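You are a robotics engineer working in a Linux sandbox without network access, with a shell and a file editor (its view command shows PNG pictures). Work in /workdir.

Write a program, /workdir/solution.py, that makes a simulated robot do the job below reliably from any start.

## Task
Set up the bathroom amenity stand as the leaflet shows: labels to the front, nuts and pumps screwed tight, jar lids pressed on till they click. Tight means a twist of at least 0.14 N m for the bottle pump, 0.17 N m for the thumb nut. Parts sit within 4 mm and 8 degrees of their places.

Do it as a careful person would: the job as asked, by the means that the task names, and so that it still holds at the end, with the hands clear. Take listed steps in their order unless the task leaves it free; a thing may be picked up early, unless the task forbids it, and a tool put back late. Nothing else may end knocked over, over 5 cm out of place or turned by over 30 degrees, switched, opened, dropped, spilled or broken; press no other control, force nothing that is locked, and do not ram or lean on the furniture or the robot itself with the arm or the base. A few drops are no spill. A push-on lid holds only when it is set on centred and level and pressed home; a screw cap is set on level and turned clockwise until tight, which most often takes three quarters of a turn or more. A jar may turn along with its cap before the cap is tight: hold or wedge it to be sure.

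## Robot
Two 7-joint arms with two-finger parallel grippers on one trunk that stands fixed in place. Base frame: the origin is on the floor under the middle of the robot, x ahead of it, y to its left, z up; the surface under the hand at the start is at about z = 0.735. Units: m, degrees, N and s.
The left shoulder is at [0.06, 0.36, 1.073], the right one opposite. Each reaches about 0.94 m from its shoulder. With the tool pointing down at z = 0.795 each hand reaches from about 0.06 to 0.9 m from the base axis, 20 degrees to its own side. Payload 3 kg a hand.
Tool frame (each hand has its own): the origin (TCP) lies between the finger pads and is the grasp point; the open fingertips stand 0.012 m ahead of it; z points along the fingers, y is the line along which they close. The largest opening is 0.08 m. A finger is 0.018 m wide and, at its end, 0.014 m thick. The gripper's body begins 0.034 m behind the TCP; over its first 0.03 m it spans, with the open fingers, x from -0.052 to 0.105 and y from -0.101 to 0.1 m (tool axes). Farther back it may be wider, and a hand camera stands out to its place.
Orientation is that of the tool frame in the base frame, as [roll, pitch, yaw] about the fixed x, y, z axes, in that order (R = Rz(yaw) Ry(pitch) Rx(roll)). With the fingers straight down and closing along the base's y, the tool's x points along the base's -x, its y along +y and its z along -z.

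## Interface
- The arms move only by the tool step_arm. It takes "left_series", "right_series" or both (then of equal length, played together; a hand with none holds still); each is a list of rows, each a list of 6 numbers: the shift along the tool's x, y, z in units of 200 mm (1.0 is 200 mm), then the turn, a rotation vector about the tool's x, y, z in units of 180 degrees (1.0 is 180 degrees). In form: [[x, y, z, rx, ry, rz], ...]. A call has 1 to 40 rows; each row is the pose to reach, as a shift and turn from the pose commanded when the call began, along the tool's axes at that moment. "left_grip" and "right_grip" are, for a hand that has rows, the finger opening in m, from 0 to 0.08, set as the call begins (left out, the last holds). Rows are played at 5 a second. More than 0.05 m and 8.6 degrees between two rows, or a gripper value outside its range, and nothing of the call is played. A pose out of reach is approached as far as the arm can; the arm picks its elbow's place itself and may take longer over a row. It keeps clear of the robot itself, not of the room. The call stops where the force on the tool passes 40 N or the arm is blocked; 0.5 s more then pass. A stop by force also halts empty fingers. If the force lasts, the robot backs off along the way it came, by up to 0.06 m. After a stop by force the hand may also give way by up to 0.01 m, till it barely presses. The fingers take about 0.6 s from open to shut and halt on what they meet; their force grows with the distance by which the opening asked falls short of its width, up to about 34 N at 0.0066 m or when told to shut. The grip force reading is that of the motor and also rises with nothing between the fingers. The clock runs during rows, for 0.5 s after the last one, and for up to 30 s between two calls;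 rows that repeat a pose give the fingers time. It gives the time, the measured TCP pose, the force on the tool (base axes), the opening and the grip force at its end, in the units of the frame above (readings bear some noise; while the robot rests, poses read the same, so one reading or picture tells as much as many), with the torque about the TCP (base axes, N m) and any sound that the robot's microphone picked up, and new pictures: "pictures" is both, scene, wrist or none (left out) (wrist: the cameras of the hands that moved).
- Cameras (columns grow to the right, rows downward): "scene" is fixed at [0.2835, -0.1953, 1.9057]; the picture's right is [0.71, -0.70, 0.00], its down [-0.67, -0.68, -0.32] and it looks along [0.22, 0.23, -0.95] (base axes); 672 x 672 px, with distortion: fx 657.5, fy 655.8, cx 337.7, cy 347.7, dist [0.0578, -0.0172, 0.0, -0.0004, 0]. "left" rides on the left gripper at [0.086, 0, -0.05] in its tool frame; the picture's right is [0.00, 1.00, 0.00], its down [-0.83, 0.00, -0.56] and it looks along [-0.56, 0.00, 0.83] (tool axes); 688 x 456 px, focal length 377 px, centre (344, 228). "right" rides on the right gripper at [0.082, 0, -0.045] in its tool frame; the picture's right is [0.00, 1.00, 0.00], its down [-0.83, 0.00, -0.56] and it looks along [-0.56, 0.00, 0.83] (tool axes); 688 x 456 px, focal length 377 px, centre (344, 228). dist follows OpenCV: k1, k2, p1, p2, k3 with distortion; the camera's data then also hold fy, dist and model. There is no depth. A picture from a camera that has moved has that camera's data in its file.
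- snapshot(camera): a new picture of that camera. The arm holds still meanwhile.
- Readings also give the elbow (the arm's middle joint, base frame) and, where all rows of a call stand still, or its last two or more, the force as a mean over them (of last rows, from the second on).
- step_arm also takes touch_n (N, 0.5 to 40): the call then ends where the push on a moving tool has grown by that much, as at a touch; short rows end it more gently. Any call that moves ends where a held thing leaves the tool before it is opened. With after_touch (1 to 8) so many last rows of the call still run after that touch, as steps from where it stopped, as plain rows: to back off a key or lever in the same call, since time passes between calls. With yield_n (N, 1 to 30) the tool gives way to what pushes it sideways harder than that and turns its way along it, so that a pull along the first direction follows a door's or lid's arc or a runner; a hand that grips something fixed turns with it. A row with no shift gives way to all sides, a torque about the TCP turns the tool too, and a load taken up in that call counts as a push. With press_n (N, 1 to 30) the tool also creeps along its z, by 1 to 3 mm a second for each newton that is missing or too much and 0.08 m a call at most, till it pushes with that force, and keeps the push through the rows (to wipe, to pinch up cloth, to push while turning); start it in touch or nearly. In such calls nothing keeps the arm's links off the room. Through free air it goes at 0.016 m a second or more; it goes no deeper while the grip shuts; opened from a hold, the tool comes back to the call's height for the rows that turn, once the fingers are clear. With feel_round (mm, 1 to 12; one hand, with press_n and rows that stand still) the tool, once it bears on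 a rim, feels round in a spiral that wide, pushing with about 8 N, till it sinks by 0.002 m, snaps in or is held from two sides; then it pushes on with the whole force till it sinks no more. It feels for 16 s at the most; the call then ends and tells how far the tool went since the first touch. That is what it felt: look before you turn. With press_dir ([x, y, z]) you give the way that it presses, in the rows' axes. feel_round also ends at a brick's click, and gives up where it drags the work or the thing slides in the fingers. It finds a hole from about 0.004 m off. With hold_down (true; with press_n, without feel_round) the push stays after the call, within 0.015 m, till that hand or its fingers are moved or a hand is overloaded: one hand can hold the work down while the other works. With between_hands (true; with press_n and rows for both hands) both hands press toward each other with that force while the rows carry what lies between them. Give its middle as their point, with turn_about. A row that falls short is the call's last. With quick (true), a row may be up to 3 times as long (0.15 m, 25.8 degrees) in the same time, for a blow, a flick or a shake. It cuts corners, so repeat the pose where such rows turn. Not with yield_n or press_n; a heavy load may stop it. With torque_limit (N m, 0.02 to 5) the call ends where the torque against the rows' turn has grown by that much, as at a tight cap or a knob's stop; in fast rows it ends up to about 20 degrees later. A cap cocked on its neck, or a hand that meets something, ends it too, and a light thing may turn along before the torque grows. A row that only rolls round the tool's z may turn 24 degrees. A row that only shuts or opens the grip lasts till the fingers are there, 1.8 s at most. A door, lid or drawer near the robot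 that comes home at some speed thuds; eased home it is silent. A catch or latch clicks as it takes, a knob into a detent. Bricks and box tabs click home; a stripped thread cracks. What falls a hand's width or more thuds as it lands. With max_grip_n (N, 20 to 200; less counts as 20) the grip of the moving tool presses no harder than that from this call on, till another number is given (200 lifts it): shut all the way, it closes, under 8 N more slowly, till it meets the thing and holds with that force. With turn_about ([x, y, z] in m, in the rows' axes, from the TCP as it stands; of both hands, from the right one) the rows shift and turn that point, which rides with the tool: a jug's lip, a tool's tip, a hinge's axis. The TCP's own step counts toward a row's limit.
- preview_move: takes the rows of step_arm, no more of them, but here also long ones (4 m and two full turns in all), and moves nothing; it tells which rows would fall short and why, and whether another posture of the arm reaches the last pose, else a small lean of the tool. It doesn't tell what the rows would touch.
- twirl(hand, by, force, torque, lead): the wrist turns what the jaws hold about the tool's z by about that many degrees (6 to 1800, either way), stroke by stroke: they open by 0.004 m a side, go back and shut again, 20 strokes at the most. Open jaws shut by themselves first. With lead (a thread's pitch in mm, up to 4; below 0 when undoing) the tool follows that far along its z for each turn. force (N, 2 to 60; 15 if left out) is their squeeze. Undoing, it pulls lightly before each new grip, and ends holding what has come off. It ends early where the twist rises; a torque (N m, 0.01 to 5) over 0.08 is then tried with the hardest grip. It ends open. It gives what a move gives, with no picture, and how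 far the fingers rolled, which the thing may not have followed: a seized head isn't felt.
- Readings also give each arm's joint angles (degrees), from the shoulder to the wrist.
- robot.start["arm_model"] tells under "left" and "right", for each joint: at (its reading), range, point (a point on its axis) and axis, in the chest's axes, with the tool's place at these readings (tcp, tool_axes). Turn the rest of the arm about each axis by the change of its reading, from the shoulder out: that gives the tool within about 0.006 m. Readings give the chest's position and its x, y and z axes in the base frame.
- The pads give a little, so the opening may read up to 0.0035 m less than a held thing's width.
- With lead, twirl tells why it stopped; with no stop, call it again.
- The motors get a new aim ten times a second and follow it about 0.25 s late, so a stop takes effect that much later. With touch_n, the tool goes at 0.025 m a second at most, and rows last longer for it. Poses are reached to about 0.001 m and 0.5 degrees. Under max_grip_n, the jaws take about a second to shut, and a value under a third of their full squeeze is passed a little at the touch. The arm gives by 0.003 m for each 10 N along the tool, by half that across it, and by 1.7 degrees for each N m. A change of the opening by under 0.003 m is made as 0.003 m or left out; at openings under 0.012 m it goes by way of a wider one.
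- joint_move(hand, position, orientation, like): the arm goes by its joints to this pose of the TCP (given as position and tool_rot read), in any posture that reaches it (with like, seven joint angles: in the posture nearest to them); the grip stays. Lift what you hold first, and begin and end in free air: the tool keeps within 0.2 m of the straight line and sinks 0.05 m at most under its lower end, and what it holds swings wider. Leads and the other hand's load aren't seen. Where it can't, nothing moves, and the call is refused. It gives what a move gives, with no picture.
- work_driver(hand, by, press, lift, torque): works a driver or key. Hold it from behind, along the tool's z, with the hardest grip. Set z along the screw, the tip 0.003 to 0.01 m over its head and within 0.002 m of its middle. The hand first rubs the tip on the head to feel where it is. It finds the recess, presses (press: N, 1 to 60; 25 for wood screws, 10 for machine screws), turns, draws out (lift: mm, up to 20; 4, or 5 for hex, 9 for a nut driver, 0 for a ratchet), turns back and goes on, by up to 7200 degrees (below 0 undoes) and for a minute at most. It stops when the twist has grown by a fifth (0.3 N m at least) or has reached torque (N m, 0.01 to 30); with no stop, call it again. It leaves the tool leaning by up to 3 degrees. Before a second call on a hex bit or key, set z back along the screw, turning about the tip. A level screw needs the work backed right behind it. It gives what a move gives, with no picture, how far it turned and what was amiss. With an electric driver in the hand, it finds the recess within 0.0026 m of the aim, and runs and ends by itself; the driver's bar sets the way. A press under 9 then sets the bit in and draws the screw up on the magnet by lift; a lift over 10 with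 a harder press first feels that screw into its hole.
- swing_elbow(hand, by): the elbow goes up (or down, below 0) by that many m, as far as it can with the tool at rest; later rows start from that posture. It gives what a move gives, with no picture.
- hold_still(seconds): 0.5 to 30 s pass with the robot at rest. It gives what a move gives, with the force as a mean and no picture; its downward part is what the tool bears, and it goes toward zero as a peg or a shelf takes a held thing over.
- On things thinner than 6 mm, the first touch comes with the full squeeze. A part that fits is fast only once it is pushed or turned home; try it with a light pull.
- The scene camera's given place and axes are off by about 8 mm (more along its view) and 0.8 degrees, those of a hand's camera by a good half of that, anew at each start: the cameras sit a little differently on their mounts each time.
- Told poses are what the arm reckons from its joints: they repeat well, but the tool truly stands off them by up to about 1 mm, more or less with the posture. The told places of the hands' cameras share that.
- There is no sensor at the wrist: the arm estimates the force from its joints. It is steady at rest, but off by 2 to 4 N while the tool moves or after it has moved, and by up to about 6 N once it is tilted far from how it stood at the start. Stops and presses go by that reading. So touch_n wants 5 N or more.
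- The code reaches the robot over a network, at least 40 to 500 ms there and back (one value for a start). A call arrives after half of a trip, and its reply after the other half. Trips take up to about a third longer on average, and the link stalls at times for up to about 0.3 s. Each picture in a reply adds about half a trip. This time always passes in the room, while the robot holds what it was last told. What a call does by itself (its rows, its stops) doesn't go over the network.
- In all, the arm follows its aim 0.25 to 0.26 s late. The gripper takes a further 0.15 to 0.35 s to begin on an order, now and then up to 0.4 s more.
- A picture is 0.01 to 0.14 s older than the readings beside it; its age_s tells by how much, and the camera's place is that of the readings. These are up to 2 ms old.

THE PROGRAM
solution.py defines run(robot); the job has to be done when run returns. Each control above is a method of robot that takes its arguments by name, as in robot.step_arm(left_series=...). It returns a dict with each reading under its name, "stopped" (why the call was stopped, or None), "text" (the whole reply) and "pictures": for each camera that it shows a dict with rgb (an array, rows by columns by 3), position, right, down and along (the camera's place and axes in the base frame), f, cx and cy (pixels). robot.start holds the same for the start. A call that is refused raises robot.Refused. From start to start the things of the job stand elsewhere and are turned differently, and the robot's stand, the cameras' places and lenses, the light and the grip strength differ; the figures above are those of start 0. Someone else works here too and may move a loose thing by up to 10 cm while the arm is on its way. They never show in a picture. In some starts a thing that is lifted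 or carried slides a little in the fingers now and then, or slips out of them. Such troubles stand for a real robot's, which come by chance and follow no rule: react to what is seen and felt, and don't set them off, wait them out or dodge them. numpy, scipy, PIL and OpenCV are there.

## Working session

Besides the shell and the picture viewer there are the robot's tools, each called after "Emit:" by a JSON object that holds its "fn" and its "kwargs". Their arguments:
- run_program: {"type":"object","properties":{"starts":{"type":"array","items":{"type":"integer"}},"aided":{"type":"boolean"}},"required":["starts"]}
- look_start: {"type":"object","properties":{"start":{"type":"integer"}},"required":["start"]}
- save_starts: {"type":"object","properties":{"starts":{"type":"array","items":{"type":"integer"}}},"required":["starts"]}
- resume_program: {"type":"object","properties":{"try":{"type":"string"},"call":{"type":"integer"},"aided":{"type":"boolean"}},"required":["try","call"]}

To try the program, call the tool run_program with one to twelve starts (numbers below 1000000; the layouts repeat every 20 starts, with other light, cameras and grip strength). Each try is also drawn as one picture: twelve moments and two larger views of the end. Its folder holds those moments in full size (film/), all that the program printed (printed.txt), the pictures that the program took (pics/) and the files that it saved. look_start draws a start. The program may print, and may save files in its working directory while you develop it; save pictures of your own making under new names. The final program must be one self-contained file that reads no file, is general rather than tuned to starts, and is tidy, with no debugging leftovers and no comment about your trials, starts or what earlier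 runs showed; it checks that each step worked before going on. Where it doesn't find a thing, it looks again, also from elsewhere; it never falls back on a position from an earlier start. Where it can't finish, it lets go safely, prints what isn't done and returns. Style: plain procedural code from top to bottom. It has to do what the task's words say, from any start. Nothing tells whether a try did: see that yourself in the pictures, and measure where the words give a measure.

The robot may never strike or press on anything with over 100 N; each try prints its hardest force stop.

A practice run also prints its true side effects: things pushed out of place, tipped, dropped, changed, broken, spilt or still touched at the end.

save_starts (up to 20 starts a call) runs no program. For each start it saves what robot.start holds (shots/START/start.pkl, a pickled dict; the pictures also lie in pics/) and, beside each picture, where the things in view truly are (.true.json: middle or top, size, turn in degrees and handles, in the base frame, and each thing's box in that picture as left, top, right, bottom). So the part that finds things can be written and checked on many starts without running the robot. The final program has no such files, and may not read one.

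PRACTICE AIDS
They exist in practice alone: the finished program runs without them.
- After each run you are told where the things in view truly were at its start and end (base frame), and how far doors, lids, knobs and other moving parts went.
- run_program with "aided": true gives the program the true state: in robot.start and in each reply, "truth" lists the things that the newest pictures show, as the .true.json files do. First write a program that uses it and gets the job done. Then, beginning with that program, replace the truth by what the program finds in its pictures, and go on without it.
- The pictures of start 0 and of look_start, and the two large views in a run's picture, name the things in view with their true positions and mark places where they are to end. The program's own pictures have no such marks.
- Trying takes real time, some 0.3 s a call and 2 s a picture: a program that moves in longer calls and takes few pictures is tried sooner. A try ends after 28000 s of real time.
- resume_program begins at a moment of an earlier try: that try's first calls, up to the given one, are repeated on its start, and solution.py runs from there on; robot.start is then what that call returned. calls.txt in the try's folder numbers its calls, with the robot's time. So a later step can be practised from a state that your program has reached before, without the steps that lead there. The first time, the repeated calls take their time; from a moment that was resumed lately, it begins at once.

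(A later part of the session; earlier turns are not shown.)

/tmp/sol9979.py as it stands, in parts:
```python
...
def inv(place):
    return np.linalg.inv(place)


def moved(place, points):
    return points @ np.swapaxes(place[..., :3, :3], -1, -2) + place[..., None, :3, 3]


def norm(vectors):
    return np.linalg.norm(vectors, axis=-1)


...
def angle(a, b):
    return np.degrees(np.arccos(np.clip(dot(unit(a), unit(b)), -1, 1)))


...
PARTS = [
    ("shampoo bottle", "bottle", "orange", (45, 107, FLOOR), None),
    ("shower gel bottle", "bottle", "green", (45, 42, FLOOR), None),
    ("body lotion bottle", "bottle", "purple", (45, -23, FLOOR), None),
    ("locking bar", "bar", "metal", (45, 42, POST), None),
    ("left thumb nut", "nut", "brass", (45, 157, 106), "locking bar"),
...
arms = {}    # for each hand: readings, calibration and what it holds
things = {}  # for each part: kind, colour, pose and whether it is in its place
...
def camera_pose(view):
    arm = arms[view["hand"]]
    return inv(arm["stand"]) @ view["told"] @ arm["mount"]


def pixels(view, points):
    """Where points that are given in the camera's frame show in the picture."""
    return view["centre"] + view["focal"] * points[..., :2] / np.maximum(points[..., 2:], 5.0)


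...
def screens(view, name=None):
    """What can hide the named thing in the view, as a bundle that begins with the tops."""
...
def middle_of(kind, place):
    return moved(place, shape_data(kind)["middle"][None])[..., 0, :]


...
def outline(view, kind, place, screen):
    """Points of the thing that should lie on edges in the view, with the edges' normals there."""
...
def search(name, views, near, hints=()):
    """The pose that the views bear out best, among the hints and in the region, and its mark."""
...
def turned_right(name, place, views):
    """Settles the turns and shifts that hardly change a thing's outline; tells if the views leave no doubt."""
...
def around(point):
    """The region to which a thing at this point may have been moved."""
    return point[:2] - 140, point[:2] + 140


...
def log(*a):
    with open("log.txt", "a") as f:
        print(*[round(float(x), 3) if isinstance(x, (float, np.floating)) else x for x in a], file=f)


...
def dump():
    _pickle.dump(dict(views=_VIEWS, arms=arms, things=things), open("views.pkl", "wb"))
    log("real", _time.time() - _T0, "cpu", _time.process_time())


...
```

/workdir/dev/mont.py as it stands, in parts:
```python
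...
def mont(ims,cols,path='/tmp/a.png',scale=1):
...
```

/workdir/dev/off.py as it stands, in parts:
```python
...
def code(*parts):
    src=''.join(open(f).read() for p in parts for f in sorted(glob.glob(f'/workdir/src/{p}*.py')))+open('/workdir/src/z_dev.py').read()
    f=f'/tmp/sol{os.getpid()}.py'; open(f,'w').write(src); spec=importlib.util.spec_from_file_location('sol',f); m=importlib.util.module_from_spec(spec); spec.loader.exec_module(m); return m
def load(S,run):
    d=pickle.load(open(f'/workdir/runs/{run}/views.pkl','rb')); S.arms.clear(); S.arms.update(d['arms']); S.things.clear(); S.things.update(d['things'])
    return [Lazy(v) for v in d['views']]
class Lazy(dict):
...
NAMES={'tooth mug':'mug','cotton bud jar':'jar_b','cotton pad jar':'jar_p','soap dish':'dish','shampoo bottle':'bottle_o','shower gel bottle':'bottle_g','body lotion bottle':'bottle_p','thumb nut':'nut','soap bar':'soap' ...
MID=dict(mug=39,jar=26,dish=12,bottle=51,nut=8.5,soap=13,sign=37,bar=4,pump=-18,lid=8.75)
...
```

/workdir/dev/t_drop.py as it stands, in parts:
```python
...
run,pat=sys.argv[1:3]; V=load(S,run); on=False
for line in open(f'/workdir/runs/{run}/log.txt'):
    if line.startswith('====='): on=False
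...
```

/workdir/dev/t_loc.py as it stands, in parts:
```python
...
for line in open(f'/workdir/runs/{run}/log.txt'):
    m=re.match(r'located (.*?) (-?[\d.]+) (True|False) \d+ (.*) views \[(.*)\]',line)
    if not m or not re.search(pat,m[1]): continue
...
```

```bash
cd /workdir/dev; cat > mk_cases.py <<'EOF'
"""collects the first locate after each drop into small files"""
from off import *
import re
S=code(*'abcdef'); os.makedirs('/workdir/dev/cases',exist_ok=True)
for run in sys.argv[1:]:
    d=pickle.load(open(f'/workdir/runs/{run}/views.pkl','rb')); V=d['views']; on=None
    for line in open(f'/workdir/runs/{run}/log.txt'):
        if line.startswith('lost'): on=line[5:].strip()
        m=re.match(r'located (.*?) (-?[\d.]+) (True|False) \d+ (.*) views \[(.*)\]',line)
        if m and on==m[1]:
            ids=list(map(int,m[5].split(','))); on=None
            pickle.dump(dict(name=m[1],old=float(m[2]),pose=m[4],arms=d['arms'],views=[V[i] for i in ids[:3]]),open(f"/workdir/dev/cases/{run[:3]}_{run[-3:]}_{ids[0]:03d}_{S.PARTS[[p[0] for p in S.PARTS].index(m[1])][1]}.pkl",'wb'))
EOF
cat > t_case.py <<'EOF'
"""t_case.py pattern [v]: search on the saved cases"""
from off import *
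import re,time
S=code(*'abcdefgh'); L=[]; S.log=lambda *a:L.append(a); np.set_printoptions(precision=0,suppress=True,linewidth=200)
def case(f):
    c=pickle.load(open(f,'rb')); S.arms.clear(); S.arms.update(c['arms']); W=[Lazy(v) for v in c['views']]
    S.things.clear(); S.things.update({k:dict(t) for k,t in W[-1]['things'].items()}); n=c['name']; t=S.things[n]; t['fell']=True
    T=[o for v in W for o in v['truth'] or [] if NAMES.get(o['name'],'').split('_')[0]==t['kind']]
    c['true']=[(S.moved(S.inv(S.arms[W[0]['hand']]['stand']),1e3*np.array([o['centre']]))[0],o['tilt']) for o in T]
    return c,W,n,t
if __name__=='__main__':
  bad=0; fs=[f for f in sorted(glob.glob('/workdir/dev/cases/*.pkl')) if re.search(sys.argv[1],f)]; T0=time.time()
  for f in fs:
    c,W,n,t=case(f); t0=time.time(); mark,p=S.search(n,W,S.around(S.middle_of(t['kind'],t['pose'])),[t['pose']]); sure=None
    if mark>.45: p,sure=S.turned_right(n,p,W)
    err=(99,0) if p is None else min([(S.norm(S.moved(p,np.array([[0,0,MID[t['kind']]]]))[0]-x),tl) for x,tl in c['true']],default=(-1,0))
    ok=mark>.55 and err[0]<7; bad+=not ok
    if not ok or len(sys.argv)>2 or c['old']<.55: print('  ' if ok else '!!',f[19:-4],'old',c['old'],'new',round(mark,2),sure,None if p is None else p[:3,3],'tilt',None if p is None else round(S.angle(p[:3,2],S.UP)),'err',round(err[0]),'truetilt',err[1],f'{time.time()-t0:.1f}s',flush=True)
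  print(bad,'bad of',len(fs),f'{time.time()-T0:.0f}s')
EOF
export OMP_NUM_THREADS=1; python3 mk_cases.py $(cd ../runs; ls -d 015_*); ls cases | wc -l; (python3 t_case.py 'pump|bar|lid|nut' > /tmp/f1.txt 2>&1 & python3 t_case.py 'bottle|sign|jar|mug|dish|soap' > /tmp/f2.txt 2>&1; wait); cat /tmp/f1.txt /tmp/f2.txt
```

```text
83
!! 015_160_117_nut old 0.846 new 0.82 True [ 4. -4. 41.] tilt 12 err 12 truetilt 89 1.0s
!! 015_164_129_nut old 0.741 new 0.75 False [-51. 328.  36.] tilt 90 err 27 truetilt 0 5.2s
!! 015_164_192_pump old 0.542 new 0.47 False [37.  8. 98.] tilt 9 err 3 truetilt 14 8.7s
!! 015_168_151_pump old 0.234 new 0.23 None [24. 89. 94.] tilt 90 err 32 truetilt 7 8.2s
!! 015_168_303_lid old 0.174 new 0.08 None [ 58. -40.  94.] tilt 24 err -1 truetilt 0 1.8s
!! 015_169_079_bar old 0.361 new 0.35 None [-71. 123.   9.] tilt 0 err 39 truetilt 30 10.5s
!! 015_169_139_nut old 0.218 new 0.23 None [ 45. 159.   9.] tilt 0 err 189 truetilt 180 1.0s
!! 015_169_215_pump old 0.444 new 0.5 False [33. 74. 98.] tilt 0 err 7 truetilt 14 8.6s
!! 015_171_083_bar old 0.38 new 0.38 None [-80. 166.   9.] tilt 0 err 33 truetilt 48 9.2s
!! 015_171_169_pump old 0.456 new 0.47 False [ 25. 170.  24.] tilt 90 err 125 truetilt 95 8.3s
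!! 015_171_275_pump old 0.558 new 0.77 False [ 79. 135.  28.] tilt 99 err 28 truetilt 100 8.9s
!! 015_172_143_lid old 0.416 new 0.32 None [ -71. -127.   22.] tilt 33 err -1 truetilt 0 6.0s
!! 015_179_146_pump old 0.624 new 0.49 False [ 79. -30.  40.] tilt 86 err 111 truetilt 0 9.3s
!! 015_179_402_lid old 0.874 new 0.88 True [-44. -54.  36.] tilt 36 err 68 truetilt 0 4.0s
14 bad of 38 159s
!! 015_168_211_sign old 0.438 new 0.35 None [  57. -296.   29.] tilt 23 err 30 truetilt 40 6.3s
!! 015_169_251_sign old 0.458 new 0.57 True [  92. -244.    5.] tilt 30 err 9 truetilt 90 5.6s
2 bad of 45 126s
```

```bash
cd /workdir/dev; cat > t_cpic.py <<'EOF'
"""t_cpic.py pattern [nviews]: crops of the cases with what the search finds"""
from t_case import *
ims=[]; k=int(sys.argv[2]) if len(sys.argv)>2 else 2
for f in [f for f in sorted(glob.glob('/workdir/dev/cases/*.pkl')) if re.search(sys.argv[1],f)]:
    c,W,n,t=case(f); mid=S.middle_of(t['kind'],t['pose']); p=None
    if len(sys.argv)>3: mark,p=S.search(n,W,S.around(mid),[t['pose']])
    for v in W[:k]:
        im=np.clip(v['raw']*1.25,0,255).astype(np.uint8)
        if p is not None:
            P,N,_=S.outline(v,t['kind'],p,S.screens(v,n))
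            for u in S.pixels(v,S.moved(S.inv(S.camera_pose(v))@p,P)): cv2.circle(im,(int(round(u[0])),int(round(u[1]))),1,(255,0,0),1)
        im=im[20:400,94:594].copy(); cv2.putText(im,f[23:-4],(5,20),0,.7,(255,255,0),2); ims.append(im)
mont(ims,4,scale=.8)
EOF
python3 t_cpic.py '160_117|164_129|164_192|169_215|171_275|179_146|179_402|169_251'
```

```text
(no output)
```

View /tmp/a.png

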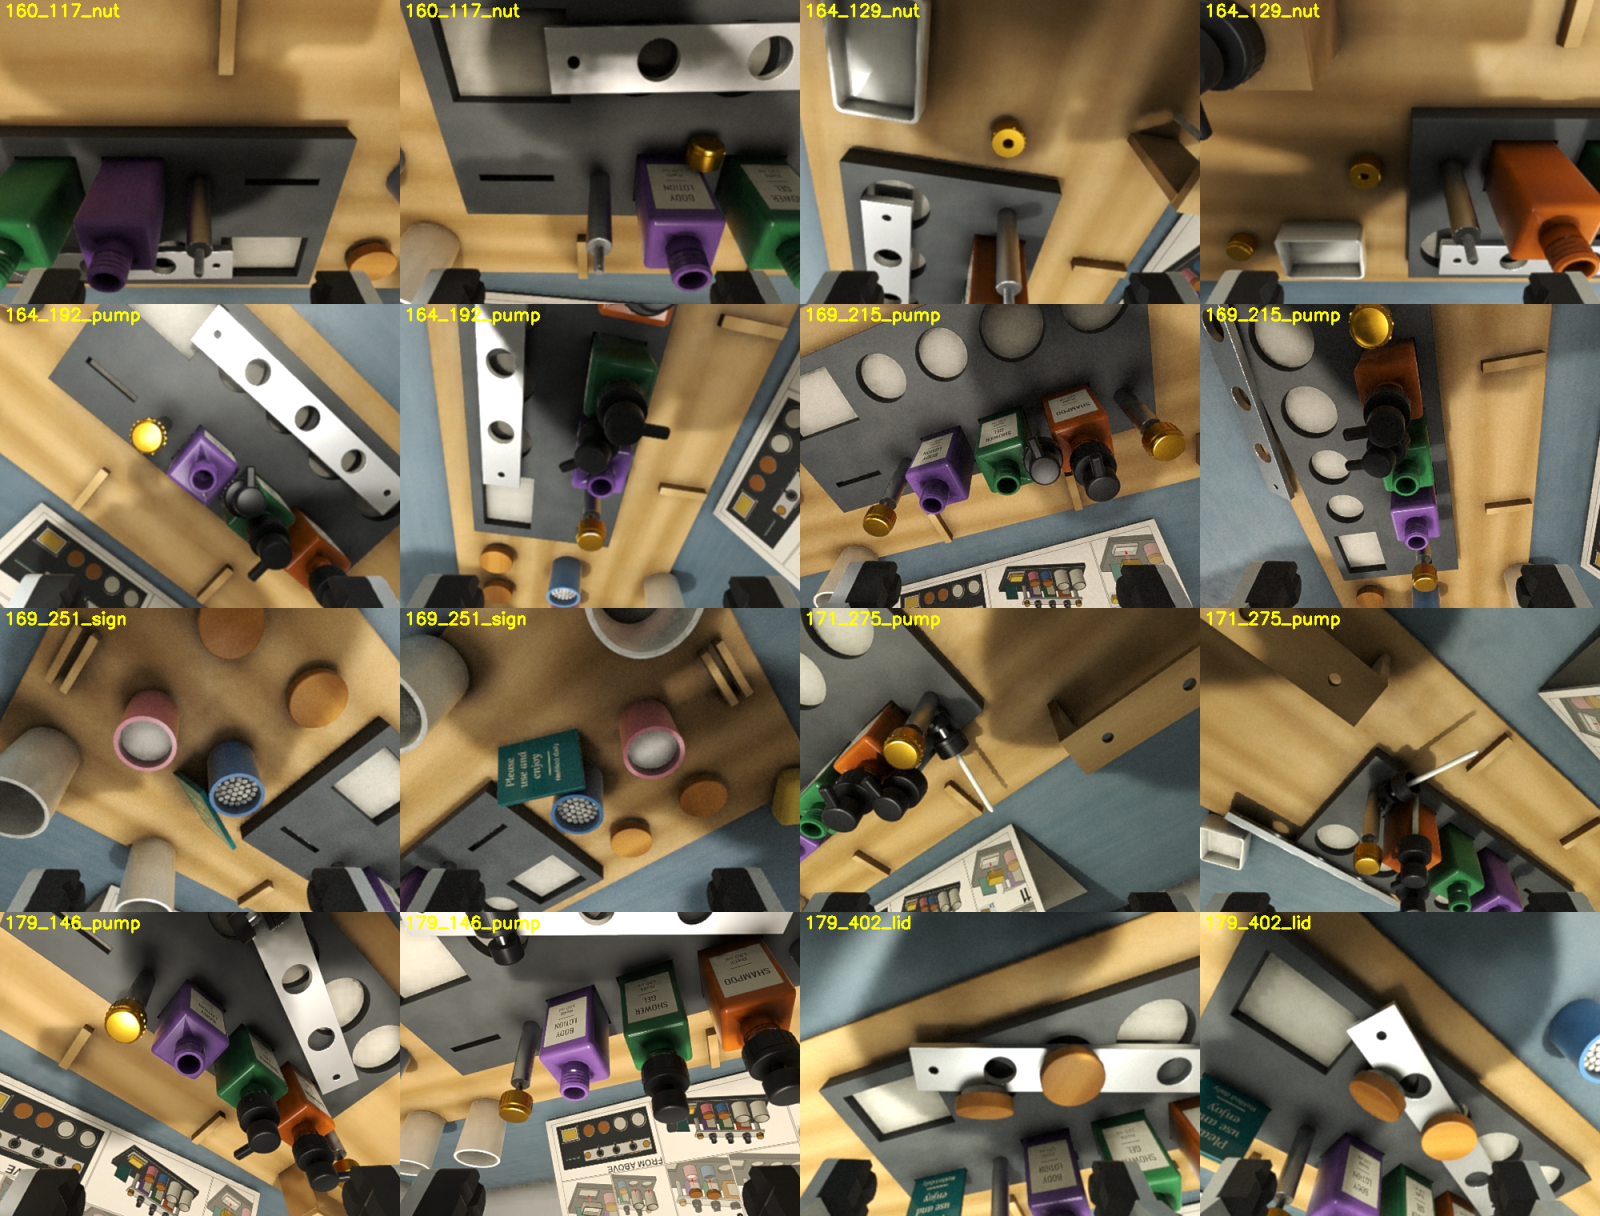

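```bash
cd /workdir/src; wc -l *.py; cat a_shapes.py
```

```text
   296 a_shapes.py
   295 b_arm.py
   278 c_camera.py
   428 d_vision.py
   296 e_plan.py
   169 f_parts.py
   315 g_hands.py
   106 h_main.py
    67 z_dev.py
    53 z_torture.py
  2303 total
"""Sets up the bathroom amenity stand.

Lengths are in mm and angles in degrees. A pose is a 4 x 4 matrix in the stand's frame: the origin
lies on the table under the middle of the stand, x points to its back, y to its left and z up.
"""
import itertools

import cv2
import numpy as np
from scipy.optimize import least_squares
from scipy.spatial import ConvexHull
from scipy.spatial.transform import Rotation

# ---------------------------------------------------------------- poses

UP = np.array([0.0, 0.0, 1.0])
DOWN = np.diag([-1.0, 1.0, -1.0, 1.0])


def pose(x=0.0, y=0.0, z=0.0, yaw=0.0, pitch=0.0, bank=0.0):
    turn = Rotation.from_euler("xyz", [bank, pitch, yaw], degrees=True)
    return frame(turn.as_matrix(), [x, y, z])


def frame(axes, origin):
    """Pose, or array of poses, with these axes and this origin."""
    result = np.zeros(np.shape(axes)[:-2] + (4, 4))
    result[..., :3, :3], result[..., :3, 3], result[..., 3, 3] = axes, origin, 1.0
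    return result


def nudge(step):
    """Pose, or array of poses, from a shift and a rotation vector."""
    step = np.asarray(step, float)
    return frame(Rotation.from_rotvec(step[..., 3:], degrees=True).as_matrix(), step[..., :3])


def as_step(place):
    return np.r_[place[:3, 3], Rotation.from_matrix(place[:3, :3]).as_rotvec(degrees=True)]


def shifted(place, shift):
    return frame(place[..., :3, :3], place[..., :3, 3] + shift)


def inv(place):
    return np.linalg.inv(place)


def moved(place, points):
    return points @ np.swapaxes(place[..., :3, :3], -1, -2) + place[..., None, :3, 3]


def norm(vectors):
    return np.linalg.norm(vectors, axis=-1)


def unit(vectors):
    return vectors / (norm(vectors)[..., None] + 1e-9)


def dot(a, b):
    return (a * b).sum(-1)


def angle(a, b):
    return np.degrees(np.arccos(np.clip(dot(unit(a), unit(b)), -1, 1)))


# ---------------------------------------------------------------- shapes


def ring(z, a, b=None, corner=None, count=40):
    """Level outline at height z: a circle, or a rectangle with round corners."""
    b, corner = b or a, a if corner is None else corner
    t = (np.arange(count) + 0.5) * 2 * np.pi / count
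    x = np.sign(np.cos(t)) * (a - corner) + corner * np.cos(t)
    y = np.sign(np.sin(t)) * (b - corner) + corner * np.sin(t)
    return np.c_[x, y, np.full(count, z)]


def stack(*rings):
    """Corner points of a convex solid."""
    return np.vstack([ring(*sizes) for sizes in rings])


def block(x0, x1, y0, y1, z0, z1, corner=0.0, place=np.eye(4)):
    """Box with round upright edges: its pose, half sizes and corner radius."""
    middle = pose((x0 + x1) / 2, (y0 + y1) / 2, (z0 + z1) / 2)
    return place @ middle, np.abs([x1 - x0, y1 - y0, z1 - z0]) / 2, corner


def rod(radius, z0, z1, x=0.0, y=0.0):
    return block(x - radius, x + radius, y - radius, y + radius, z0, z1, radius)


def bundle(blocks):
    """The blocks as arrays: inverse poses, half sizes and corner radii."""
    places, halves, corners = zip(*blocks)
    return inv(np.array(places)), np.array(halves), np.array(corners, float)


def distances(blocks, points):
    """Signed distance from each block of a bundle to each point."""
    inverse, half, corner = blocks
    local = np.abs(moved(inverse, points)) - half[:, None]
    x, y = local[..., 0] + corner[:, None], local[..., 1] + corner[:, None]
    side = np.hypot(np.maximum(x, 0), np.maximum(y, 0)) + np.minimum(np.maximum(x, y), 0)
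    side, z = side - corner[:, None], local[..., 2]
    return np.hypot(np.maximum(side, 0), np.maximum(z, 0)) + np.minimum(np.maximum(side, z), 0)


def patch(xs, ys, zs):
    """All points that have one each of these coordinates."""
    return np.stack(np.meshgrid(xs, ys, zs), -1).reshape(-1, 3).astype(float)


def shell(blocks, spacing):
    """Points that cover the surface of these blocks."""
    points = []
    for place, half, corner in blocks:
        grid = patch(*(np.linspace(-h, h, int(np.ceil(2 * h / spacing)) + 1) for h in half))
        grid = grid[(np.abs(grid) > half - 1e-6).any(1)]
        core = np.clip(grid[:, :2], corner - half[:2], half[:2] - corner)
        out = grid[:, :2] - core
        grid[:, :2] = core + unit(out) * np.minimum(norm(out), corner)[:, None]
        points.append(moved(place, grid))
    return np.vstack(points)


def grips(width, heights, yaws, leans, cost=0.0, backs=(0,), spots=((0, 0),)):
    """Ways to hold a thing: the tool's pose in the thing's frame, the width there and a cost."""
    return [(pose(*spot, z, yaw, lean) @ DOWN @ pose(z=-back), width, cost + 0.15 * rank + back / 20)
            for rank, (spot, z) in enumerate((spot, z) for spot in spots for z in heights)
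            for yaw in yaws for lean in leans for back in backs]


ROUND, SQUARE = range(0, 360, 15), range(0, 360, 90)
SLIGHT = (0, 6, -6, 12, -12, 19, -19, 26, -26, 34, -34)
SLANT = SLIGHT + (45, -45, 56, -56, 68, -68)
STEEP = SLANT + (79, -79, 90, -90, 101, -101, 112, -112)
BELOW = [180 + lean for lean in SLANT]
LABEL = np.array([[-22, -17.1, 23], [-22, 17.1, 23], [-22, 17.1, 62.7], [-22, -17.1, 62.7]])
CARD = np.array([[0, -27.5, 0], [0, 27.5, 0], [0, 27.5, 74], [0, -27.5, 74]])
AHEAD = np.array([1.0, 0.0, 0.0])
ON_ITS_SIDE = [pose(pitch=90) @ pose(yaw=yaw) for yaw in SQUARE]
ON_ITS_HEAD = [pose(pitch=180)]

# solids: convex pieces of the outline; lines: sharp edges, with the way they face; blocks: the room
# that the thing takes; yaws: turns about its axis that leave its place the same; rests: ways to lie;
# settle: the tilt from which it safely drops on to its foot.
KINDS = {
    "bottle": dict(
        solids=[stack((0, 20, 20, 3), (2.5, 22, 22, 4.8), (76.6, 21.9, 21.9, 4.8), (79, 19, 19, 3.8)),
                stack((79, 10.7), (101, 10.7), (102, 10))],
        lines=[(ring(102, 7.7), UP), (LABEL, -AHEAD)],
        blocks=[block(-22, 22, -22, 22, 0, 79, 4.8), rod(10.7, 79, 102)],
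        grips=grips(21.4, [95], ROUND, SLANT)
        + grips(44, [48, 60, 35, 72, 22], SQUARE, STEEP, 0.3, (0, 10, 18)),
        yaws=[0], rests=ON_ITS_SIDE, settle=7),
    "bar": dict(
        solids=[stack((0, 19, 130, 0, 4), (8, 19, 130, 0, 4))],
        lines=[(ring(8, 12.4) + [0, y, 0], UP) for y in (-65, 0, 65)]
        + [(ring(8, 3.7, count=16) + [0, y, 0], UP) for y in (-115, 115)],
        blocks=[block(-19, 19, -130, 130, 0, 8)],
        grips=grips(38, [13.7, 9], (90, 270), (0,))
        + grips(38, [14.7, 9], (90, 270), SLIGHT[1:], 0.3, spots=((0, 0), (0, 20), (0, -20))),
        yaws=[0, 180], rests=[], settle=14),
    "nut": dict(
        solids=[stack((0, 11), (1, 11.9), (11, 11.9), (17, 10.4))],
        lines=[(ring(17, 10.4), UP)],
        blocks=[rod(11.8, 0, 17)],
        grips=grips(23, [14.5], ROUND, SLIGHT) + grips(23, [12], ROUND, STEEP, 0.2, (3, 6))
        + grips(23, [4], ROUND, BELOW, 0.2, (2, 6))
        + grips(22.5, [24], ROUND, (0,), 2.0) + grips(23.5, [-7], ROUND, (180,), 2.0)
        + [(pose(0, 0, 8.5, yaw, 0, 90) @ grip, width, cost) for yaw in (90, 270)
           for grip, width, cost in grips(17, [12], (0, 180), (0,), 2.0)],
        yaws=ROUND, rests=ON_ITS_SIDE[:1] + ON_ITS_HEAD, settle=24),
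    "pump": dict(
        solids=[stack((0, 15), (15.5, 14.8), (19, 12.5)), stack((23, 10.7), (36, 10.7), (37, 9.8)),
                moved(pose(z=33.05, pitch=-90), stack((5, 2.65, 3.2, 1.8, 16), (24.4, 2.65, 3.2, 1.8, 16))),
                stack((-73, 2.5, 2.5, 2.5, 12), (0, 2.5, 2.5, 2.5, 12))],
        lines=[],
        blocks=[rod(15, 0, 17), rod(11, 17, 37), block(-24.5, 0, -3.2, 3.2, 30.5, 36), rod(2.5, -73, 0)],
        grips=grips(30, [15, 17.5], [yaw for yaw in ROUND if abs(yaw % 180 - 90) > 40], SLIGHT)
        + grips(30, [12, 15, 8], ROUND, STEEP[9:], 0.2, (2, 5)),
        yaws=[-4], rests=[ON_ITS_SIDE[0] @ pose(yaw=yaw) for yaw in ROUND[::2]], settle=0),
    "sign": dict(
        solids=[stack((0, 2.4, 27.5, 0, 4), (74, 2.4, 27.5, 0, 4))],
        lines=[(CARD + 2.4 * way, way) for way in (AHEAD, -AHEAD)],
        blocks=[block(-2.4, 2.4, -27.5, 27.5, 0, 74)],
        grips=grips(4.8, [68], (90, 270), SLIGHT) + grips(55, [62, 50], (0, 180), STEEP, 1.0, (0, 11))
        + [(pose(yaw=yaw) @ pose(-1.6, 0, z, 0, lean) @ DOWN @ pose(-9, 0, -12.5, flip), 55, 1.0)
           for yaw in (0, 180) for z in (60, 67, 46) for lean in (40, 47, 56, 68, 90) for flip in (0, 180)],
        yaws=[0, 180], rests=ON_ITS_SIDE[:1], settle=0),
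    "jar": dict(
        solids=[stack((0, 21), (1.2, 22), (52, 22.1))],
        lines=[(ring(52, 18.8), UP), (ring(52, 22.1), UP)],
        blocks=[rod(22, 0, 52)],
        grips=grips(44, [44, 50, 30], ROUND, STEEP) + grips(44, [22, 10], ROUND, BELOW),
        yaws=ROUND, rests=ON_ITS_SIDE[:1] + ON_ITS_HEAD, settle=14),
    "lid": dict(
        solids=[stack((6.5, 22.4), (17, 22.4), (17.4, 22.1)), stack((0, 18.3), (6.5, 18.3))],
        lines=[(ring(17.4, 22.1), UP), (ring(0, 18.3), -UP)],
        blocks=[rod(22.5, 6.5, 17.5), rod(18.3, 0, 6.5)],
        grips=grips(44.5, [19], ROUND, SLANT) + grips(44.5, [3.5, 1], ROUND, BELOW)
        + grips(44.5, [24.2], ROUND, (0,), 2.0) + grips(36.6, [-6.8], ROUND, (180,), 2.0),
        yaws=ROUND, rests=ON_ITS_SIDE[:1] + ON_ITS_HEAD, settle=24),
    "mug": dict(
        solids=[stack((0, 24.9), (1.5, 25.9), (78, 28.6))],
        lines=[(ring(78, 25.3), UP), (ring(78, 28.6), UP)],
        blocks=[rod(27.3, 0, 39), rod(28.6, 39, 78)],
        grips=grips(57, [70, 77], ROUND, SLANT) + grips(55.5, [52, 38], ROUND, STEEP, 0.3, (0, 8))
        + grips(54.5, [26, 14], ROUND, BELOW, 0, (0, 8)),
        yaws=ROUND, rests=[pose(pitch=88)] + ON_ITS_HEAD, settle=14),
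    "dish": dict(
        solids=[stack((0, 25.2, 36.5, 4.4), (1.5, 26.4, 37.7, 5.4), (24, 26.8, 38.1, 5.4))],
        lines=[(ring(24, 23.7, 35, 2.4), UP), (ring(24, 26.7, 38, 5.4), UP)],
        blocks=[block(-26.7, 26.7, -38, 38, 0, 8, 5.4), block(-26.7, -23.7, -35, 35, 8, 24),
                block(23.7, 26.7, -35, 35, 8, 24), block(-24, 24, -38, -35, 8, 24),
                block(-24, 24, 35, 38, 8, 24)],
        grips=grips(53.4, [24.5, 18], (90, 270), SLANT) + grips(53.4, [6, 0], (90, 270), BELOW)
        + grips(3, [24.5], (90, 270), SLIGHT, 0.3, spots=((-25.2, 0), (25.2, 0)))
        + grips(3, [25], (0, 180), SLANT, 1.0, spots=((0, -36.5), (0, 36.5))),
        yaws=[0, 180], rests=ON_ITS_SIDE[:2] + ON_ITS_HEAD, settle=24),
    "soap": dict(
        solids=[stack(*[(z, 18 - cut, 28 - cut, 7.7 - cut)
                        for rise, cut in ((6.7, 0), (3.5, 0.8), (1.1, 3.1), (0, 6.5))
                        for z in (rise, 26 - rise)])],
        lines=[],
        blocks=[block(-18, 18, -28, 28, 0, 26, 7.7)],
        grips=grips(56, [24.5], (0, 180), SLIGHT[:5]) + grips(56, [18], (0, 180), STEEP, 0.3, (0, 6))
        + grips(36, [18], (90, 270), STEEP, 0.3, (0, 6)) + grips(55, [29.5], (0, 180), SLIGHT[:5], 2.0),
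        yaws=[0, 180], rests=ON_ITS_SIDE[:2], settle=24),
}

# What tells a thing's foot from its top: light points, dark points and the way they face.
PRINTS = dict(nut=[(ring(0, 7.5, count=12), ring(0, 1.2, count=6), -UP)],
              sign=[(patch(2.4 * way[0], range(-10, 11, 2), (61, 62.5, 64)),
                     patch(2.4 * way[0], range(-10, 11, 2), (11.5, 13)), way) for way in (AHEAD, -AHEAD)])

# The stand: heights, light-floored pockets (x, y, half sizes, corner radius) and posts.
BOARD, FLOOR, SLAB, POST, STUD = 9.0, 16.9, 27.4, 98.0, 115.0
SLAB_OUTLINE = (-1.0, 0.0, 85.35, 186.7, 0.0)
POCKETS = [(45, y, 22.5, 22.5, 0) for y in (107, 42, -23)] \
    + [(-45, y, 27.1, 27.1, 27.1) for y in (148, 78)] \
    + [(-45, y, 22.6, 22.6, 22.6) for y in (12, -50)] + [(-45, -132.2, 27.65, 38.8, 0)]
POSTS = (157, -73)

# What stands fixed round the stand. The first blocks are tops on which things rest.
TOPS = [block(-385, 485, -614, 659, -100, 0), block(-120, 188, -428, 428, -50, BOARD),
        block(-86.4, 84.4, -186.7, 186.7, -50, SLAB)]
FIXTURES = [rod(8, SLAB, POST, 45, y) for y in POSTS] + [rod(2.7, POST, STUD, 45, y) for y in POSTS] \
    + [block(120, 170, 231, 414, 0, 90), block(10, 60, -412, -398, 0, 23),
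       block(130, 180, 84, 92, 0, 21), block(130, 180, -92, -84, 0, 21)]
WALLS = [block(48, 900, 540, 760, -100, 1500), block(-900, 900, -900, -614, -100, 1500),
         block(485, 900, -900, 900, -100, 1500),
         block(0, 200, -335, 335, -100, 310, place=pose(212, pitch=24))]

# The leaflet's steps: each part with its kind, its colour, its place and the part that it goes on.
PARTS = [
    ("shampoo bottle", "bottle", "orange", (45, 107, FLOOR), None),
    ("shower gel bottle", "bottle", "green", (45, 42, FLOOR), None),
    ("body lotion bottle", "bottle", "purple", (45, -23, FLOOR), None),
    ("locking bar", "bar", "metal", (45, 42, POST), None),
    ("left thumb nut", "nut", "brass", (45, 157, 106), "locking bar"),
    ("right thumb nut", "nut", "brass", (45, -73, 106), "locking bar"),
    ("shampoo pump", "pump", "black", (45, 107, 107), "shampoo bottle"),
    ("shower gel pump", "pump", "black", (45, 42, 107), "shower gel bottle"),
    ("body lotion pump", "pump", "black", (45, -23, 107), "body lotion bottle"),
    ("sign", "sign", "teal", (45.4, -138.2, FLOOR), None),
    ("blue jar", "jar", "blue", (-45, 12, FLOOR), None),
    ("pink jar", "jar", "pink", (-45, -50, FLOOR), None),
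    ("blue jar's lid", "lid", "tan", (-45, 12, 62.8), "blue jar"),
    ("pink jar's lid", "lid", "tan", (-45, -50, 62.8), "pink jar"),
    ("right mug", "mug", "white", (-45, 78, FLOOR), None),
    ("left mug", "mug", "white", (-45, 148, FLOOR), None),
    ("soap dish", "dish", "white", (-45, -132.2, FLOOR), None),
    ("soap", "soap", "yellow", (-45, -132.2, FLOOR + 8.2), "soap dish"),
]

# For each kind: how far over its place it is let go or starts to screw, and how deep it is in by then.
SEATS = dict(bottle=(0, 10.5), bar=(0, 21), nut=(6.4, 3), pump=(9.5, 76), sign=(0, 10.5), jar=(0, 10.5),
             lid=(0, 6.5), mug=(0, 10.5), dish=(0, 10.5), soap=(5.3, 13))
CAPS = ("nut", "pump", "lid")

# Where the holders beside the stand would have their parts; these are the first poses to be checked.
HOLDERS = dict(bar=[pose(155, 0, 21)], sign=[pose(35, -405, BOARD, 90)],
               pump=[pose(145, y, 90) for y in (261, 323, 385)])

# ---------------------------------------------------------------- state

arms = {}    # for each hand: readings, calibration and what it holds
things = {}  # for each part: kind, colour, pose and whether it is in its place
link = {}    # the robot and its last reply
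```

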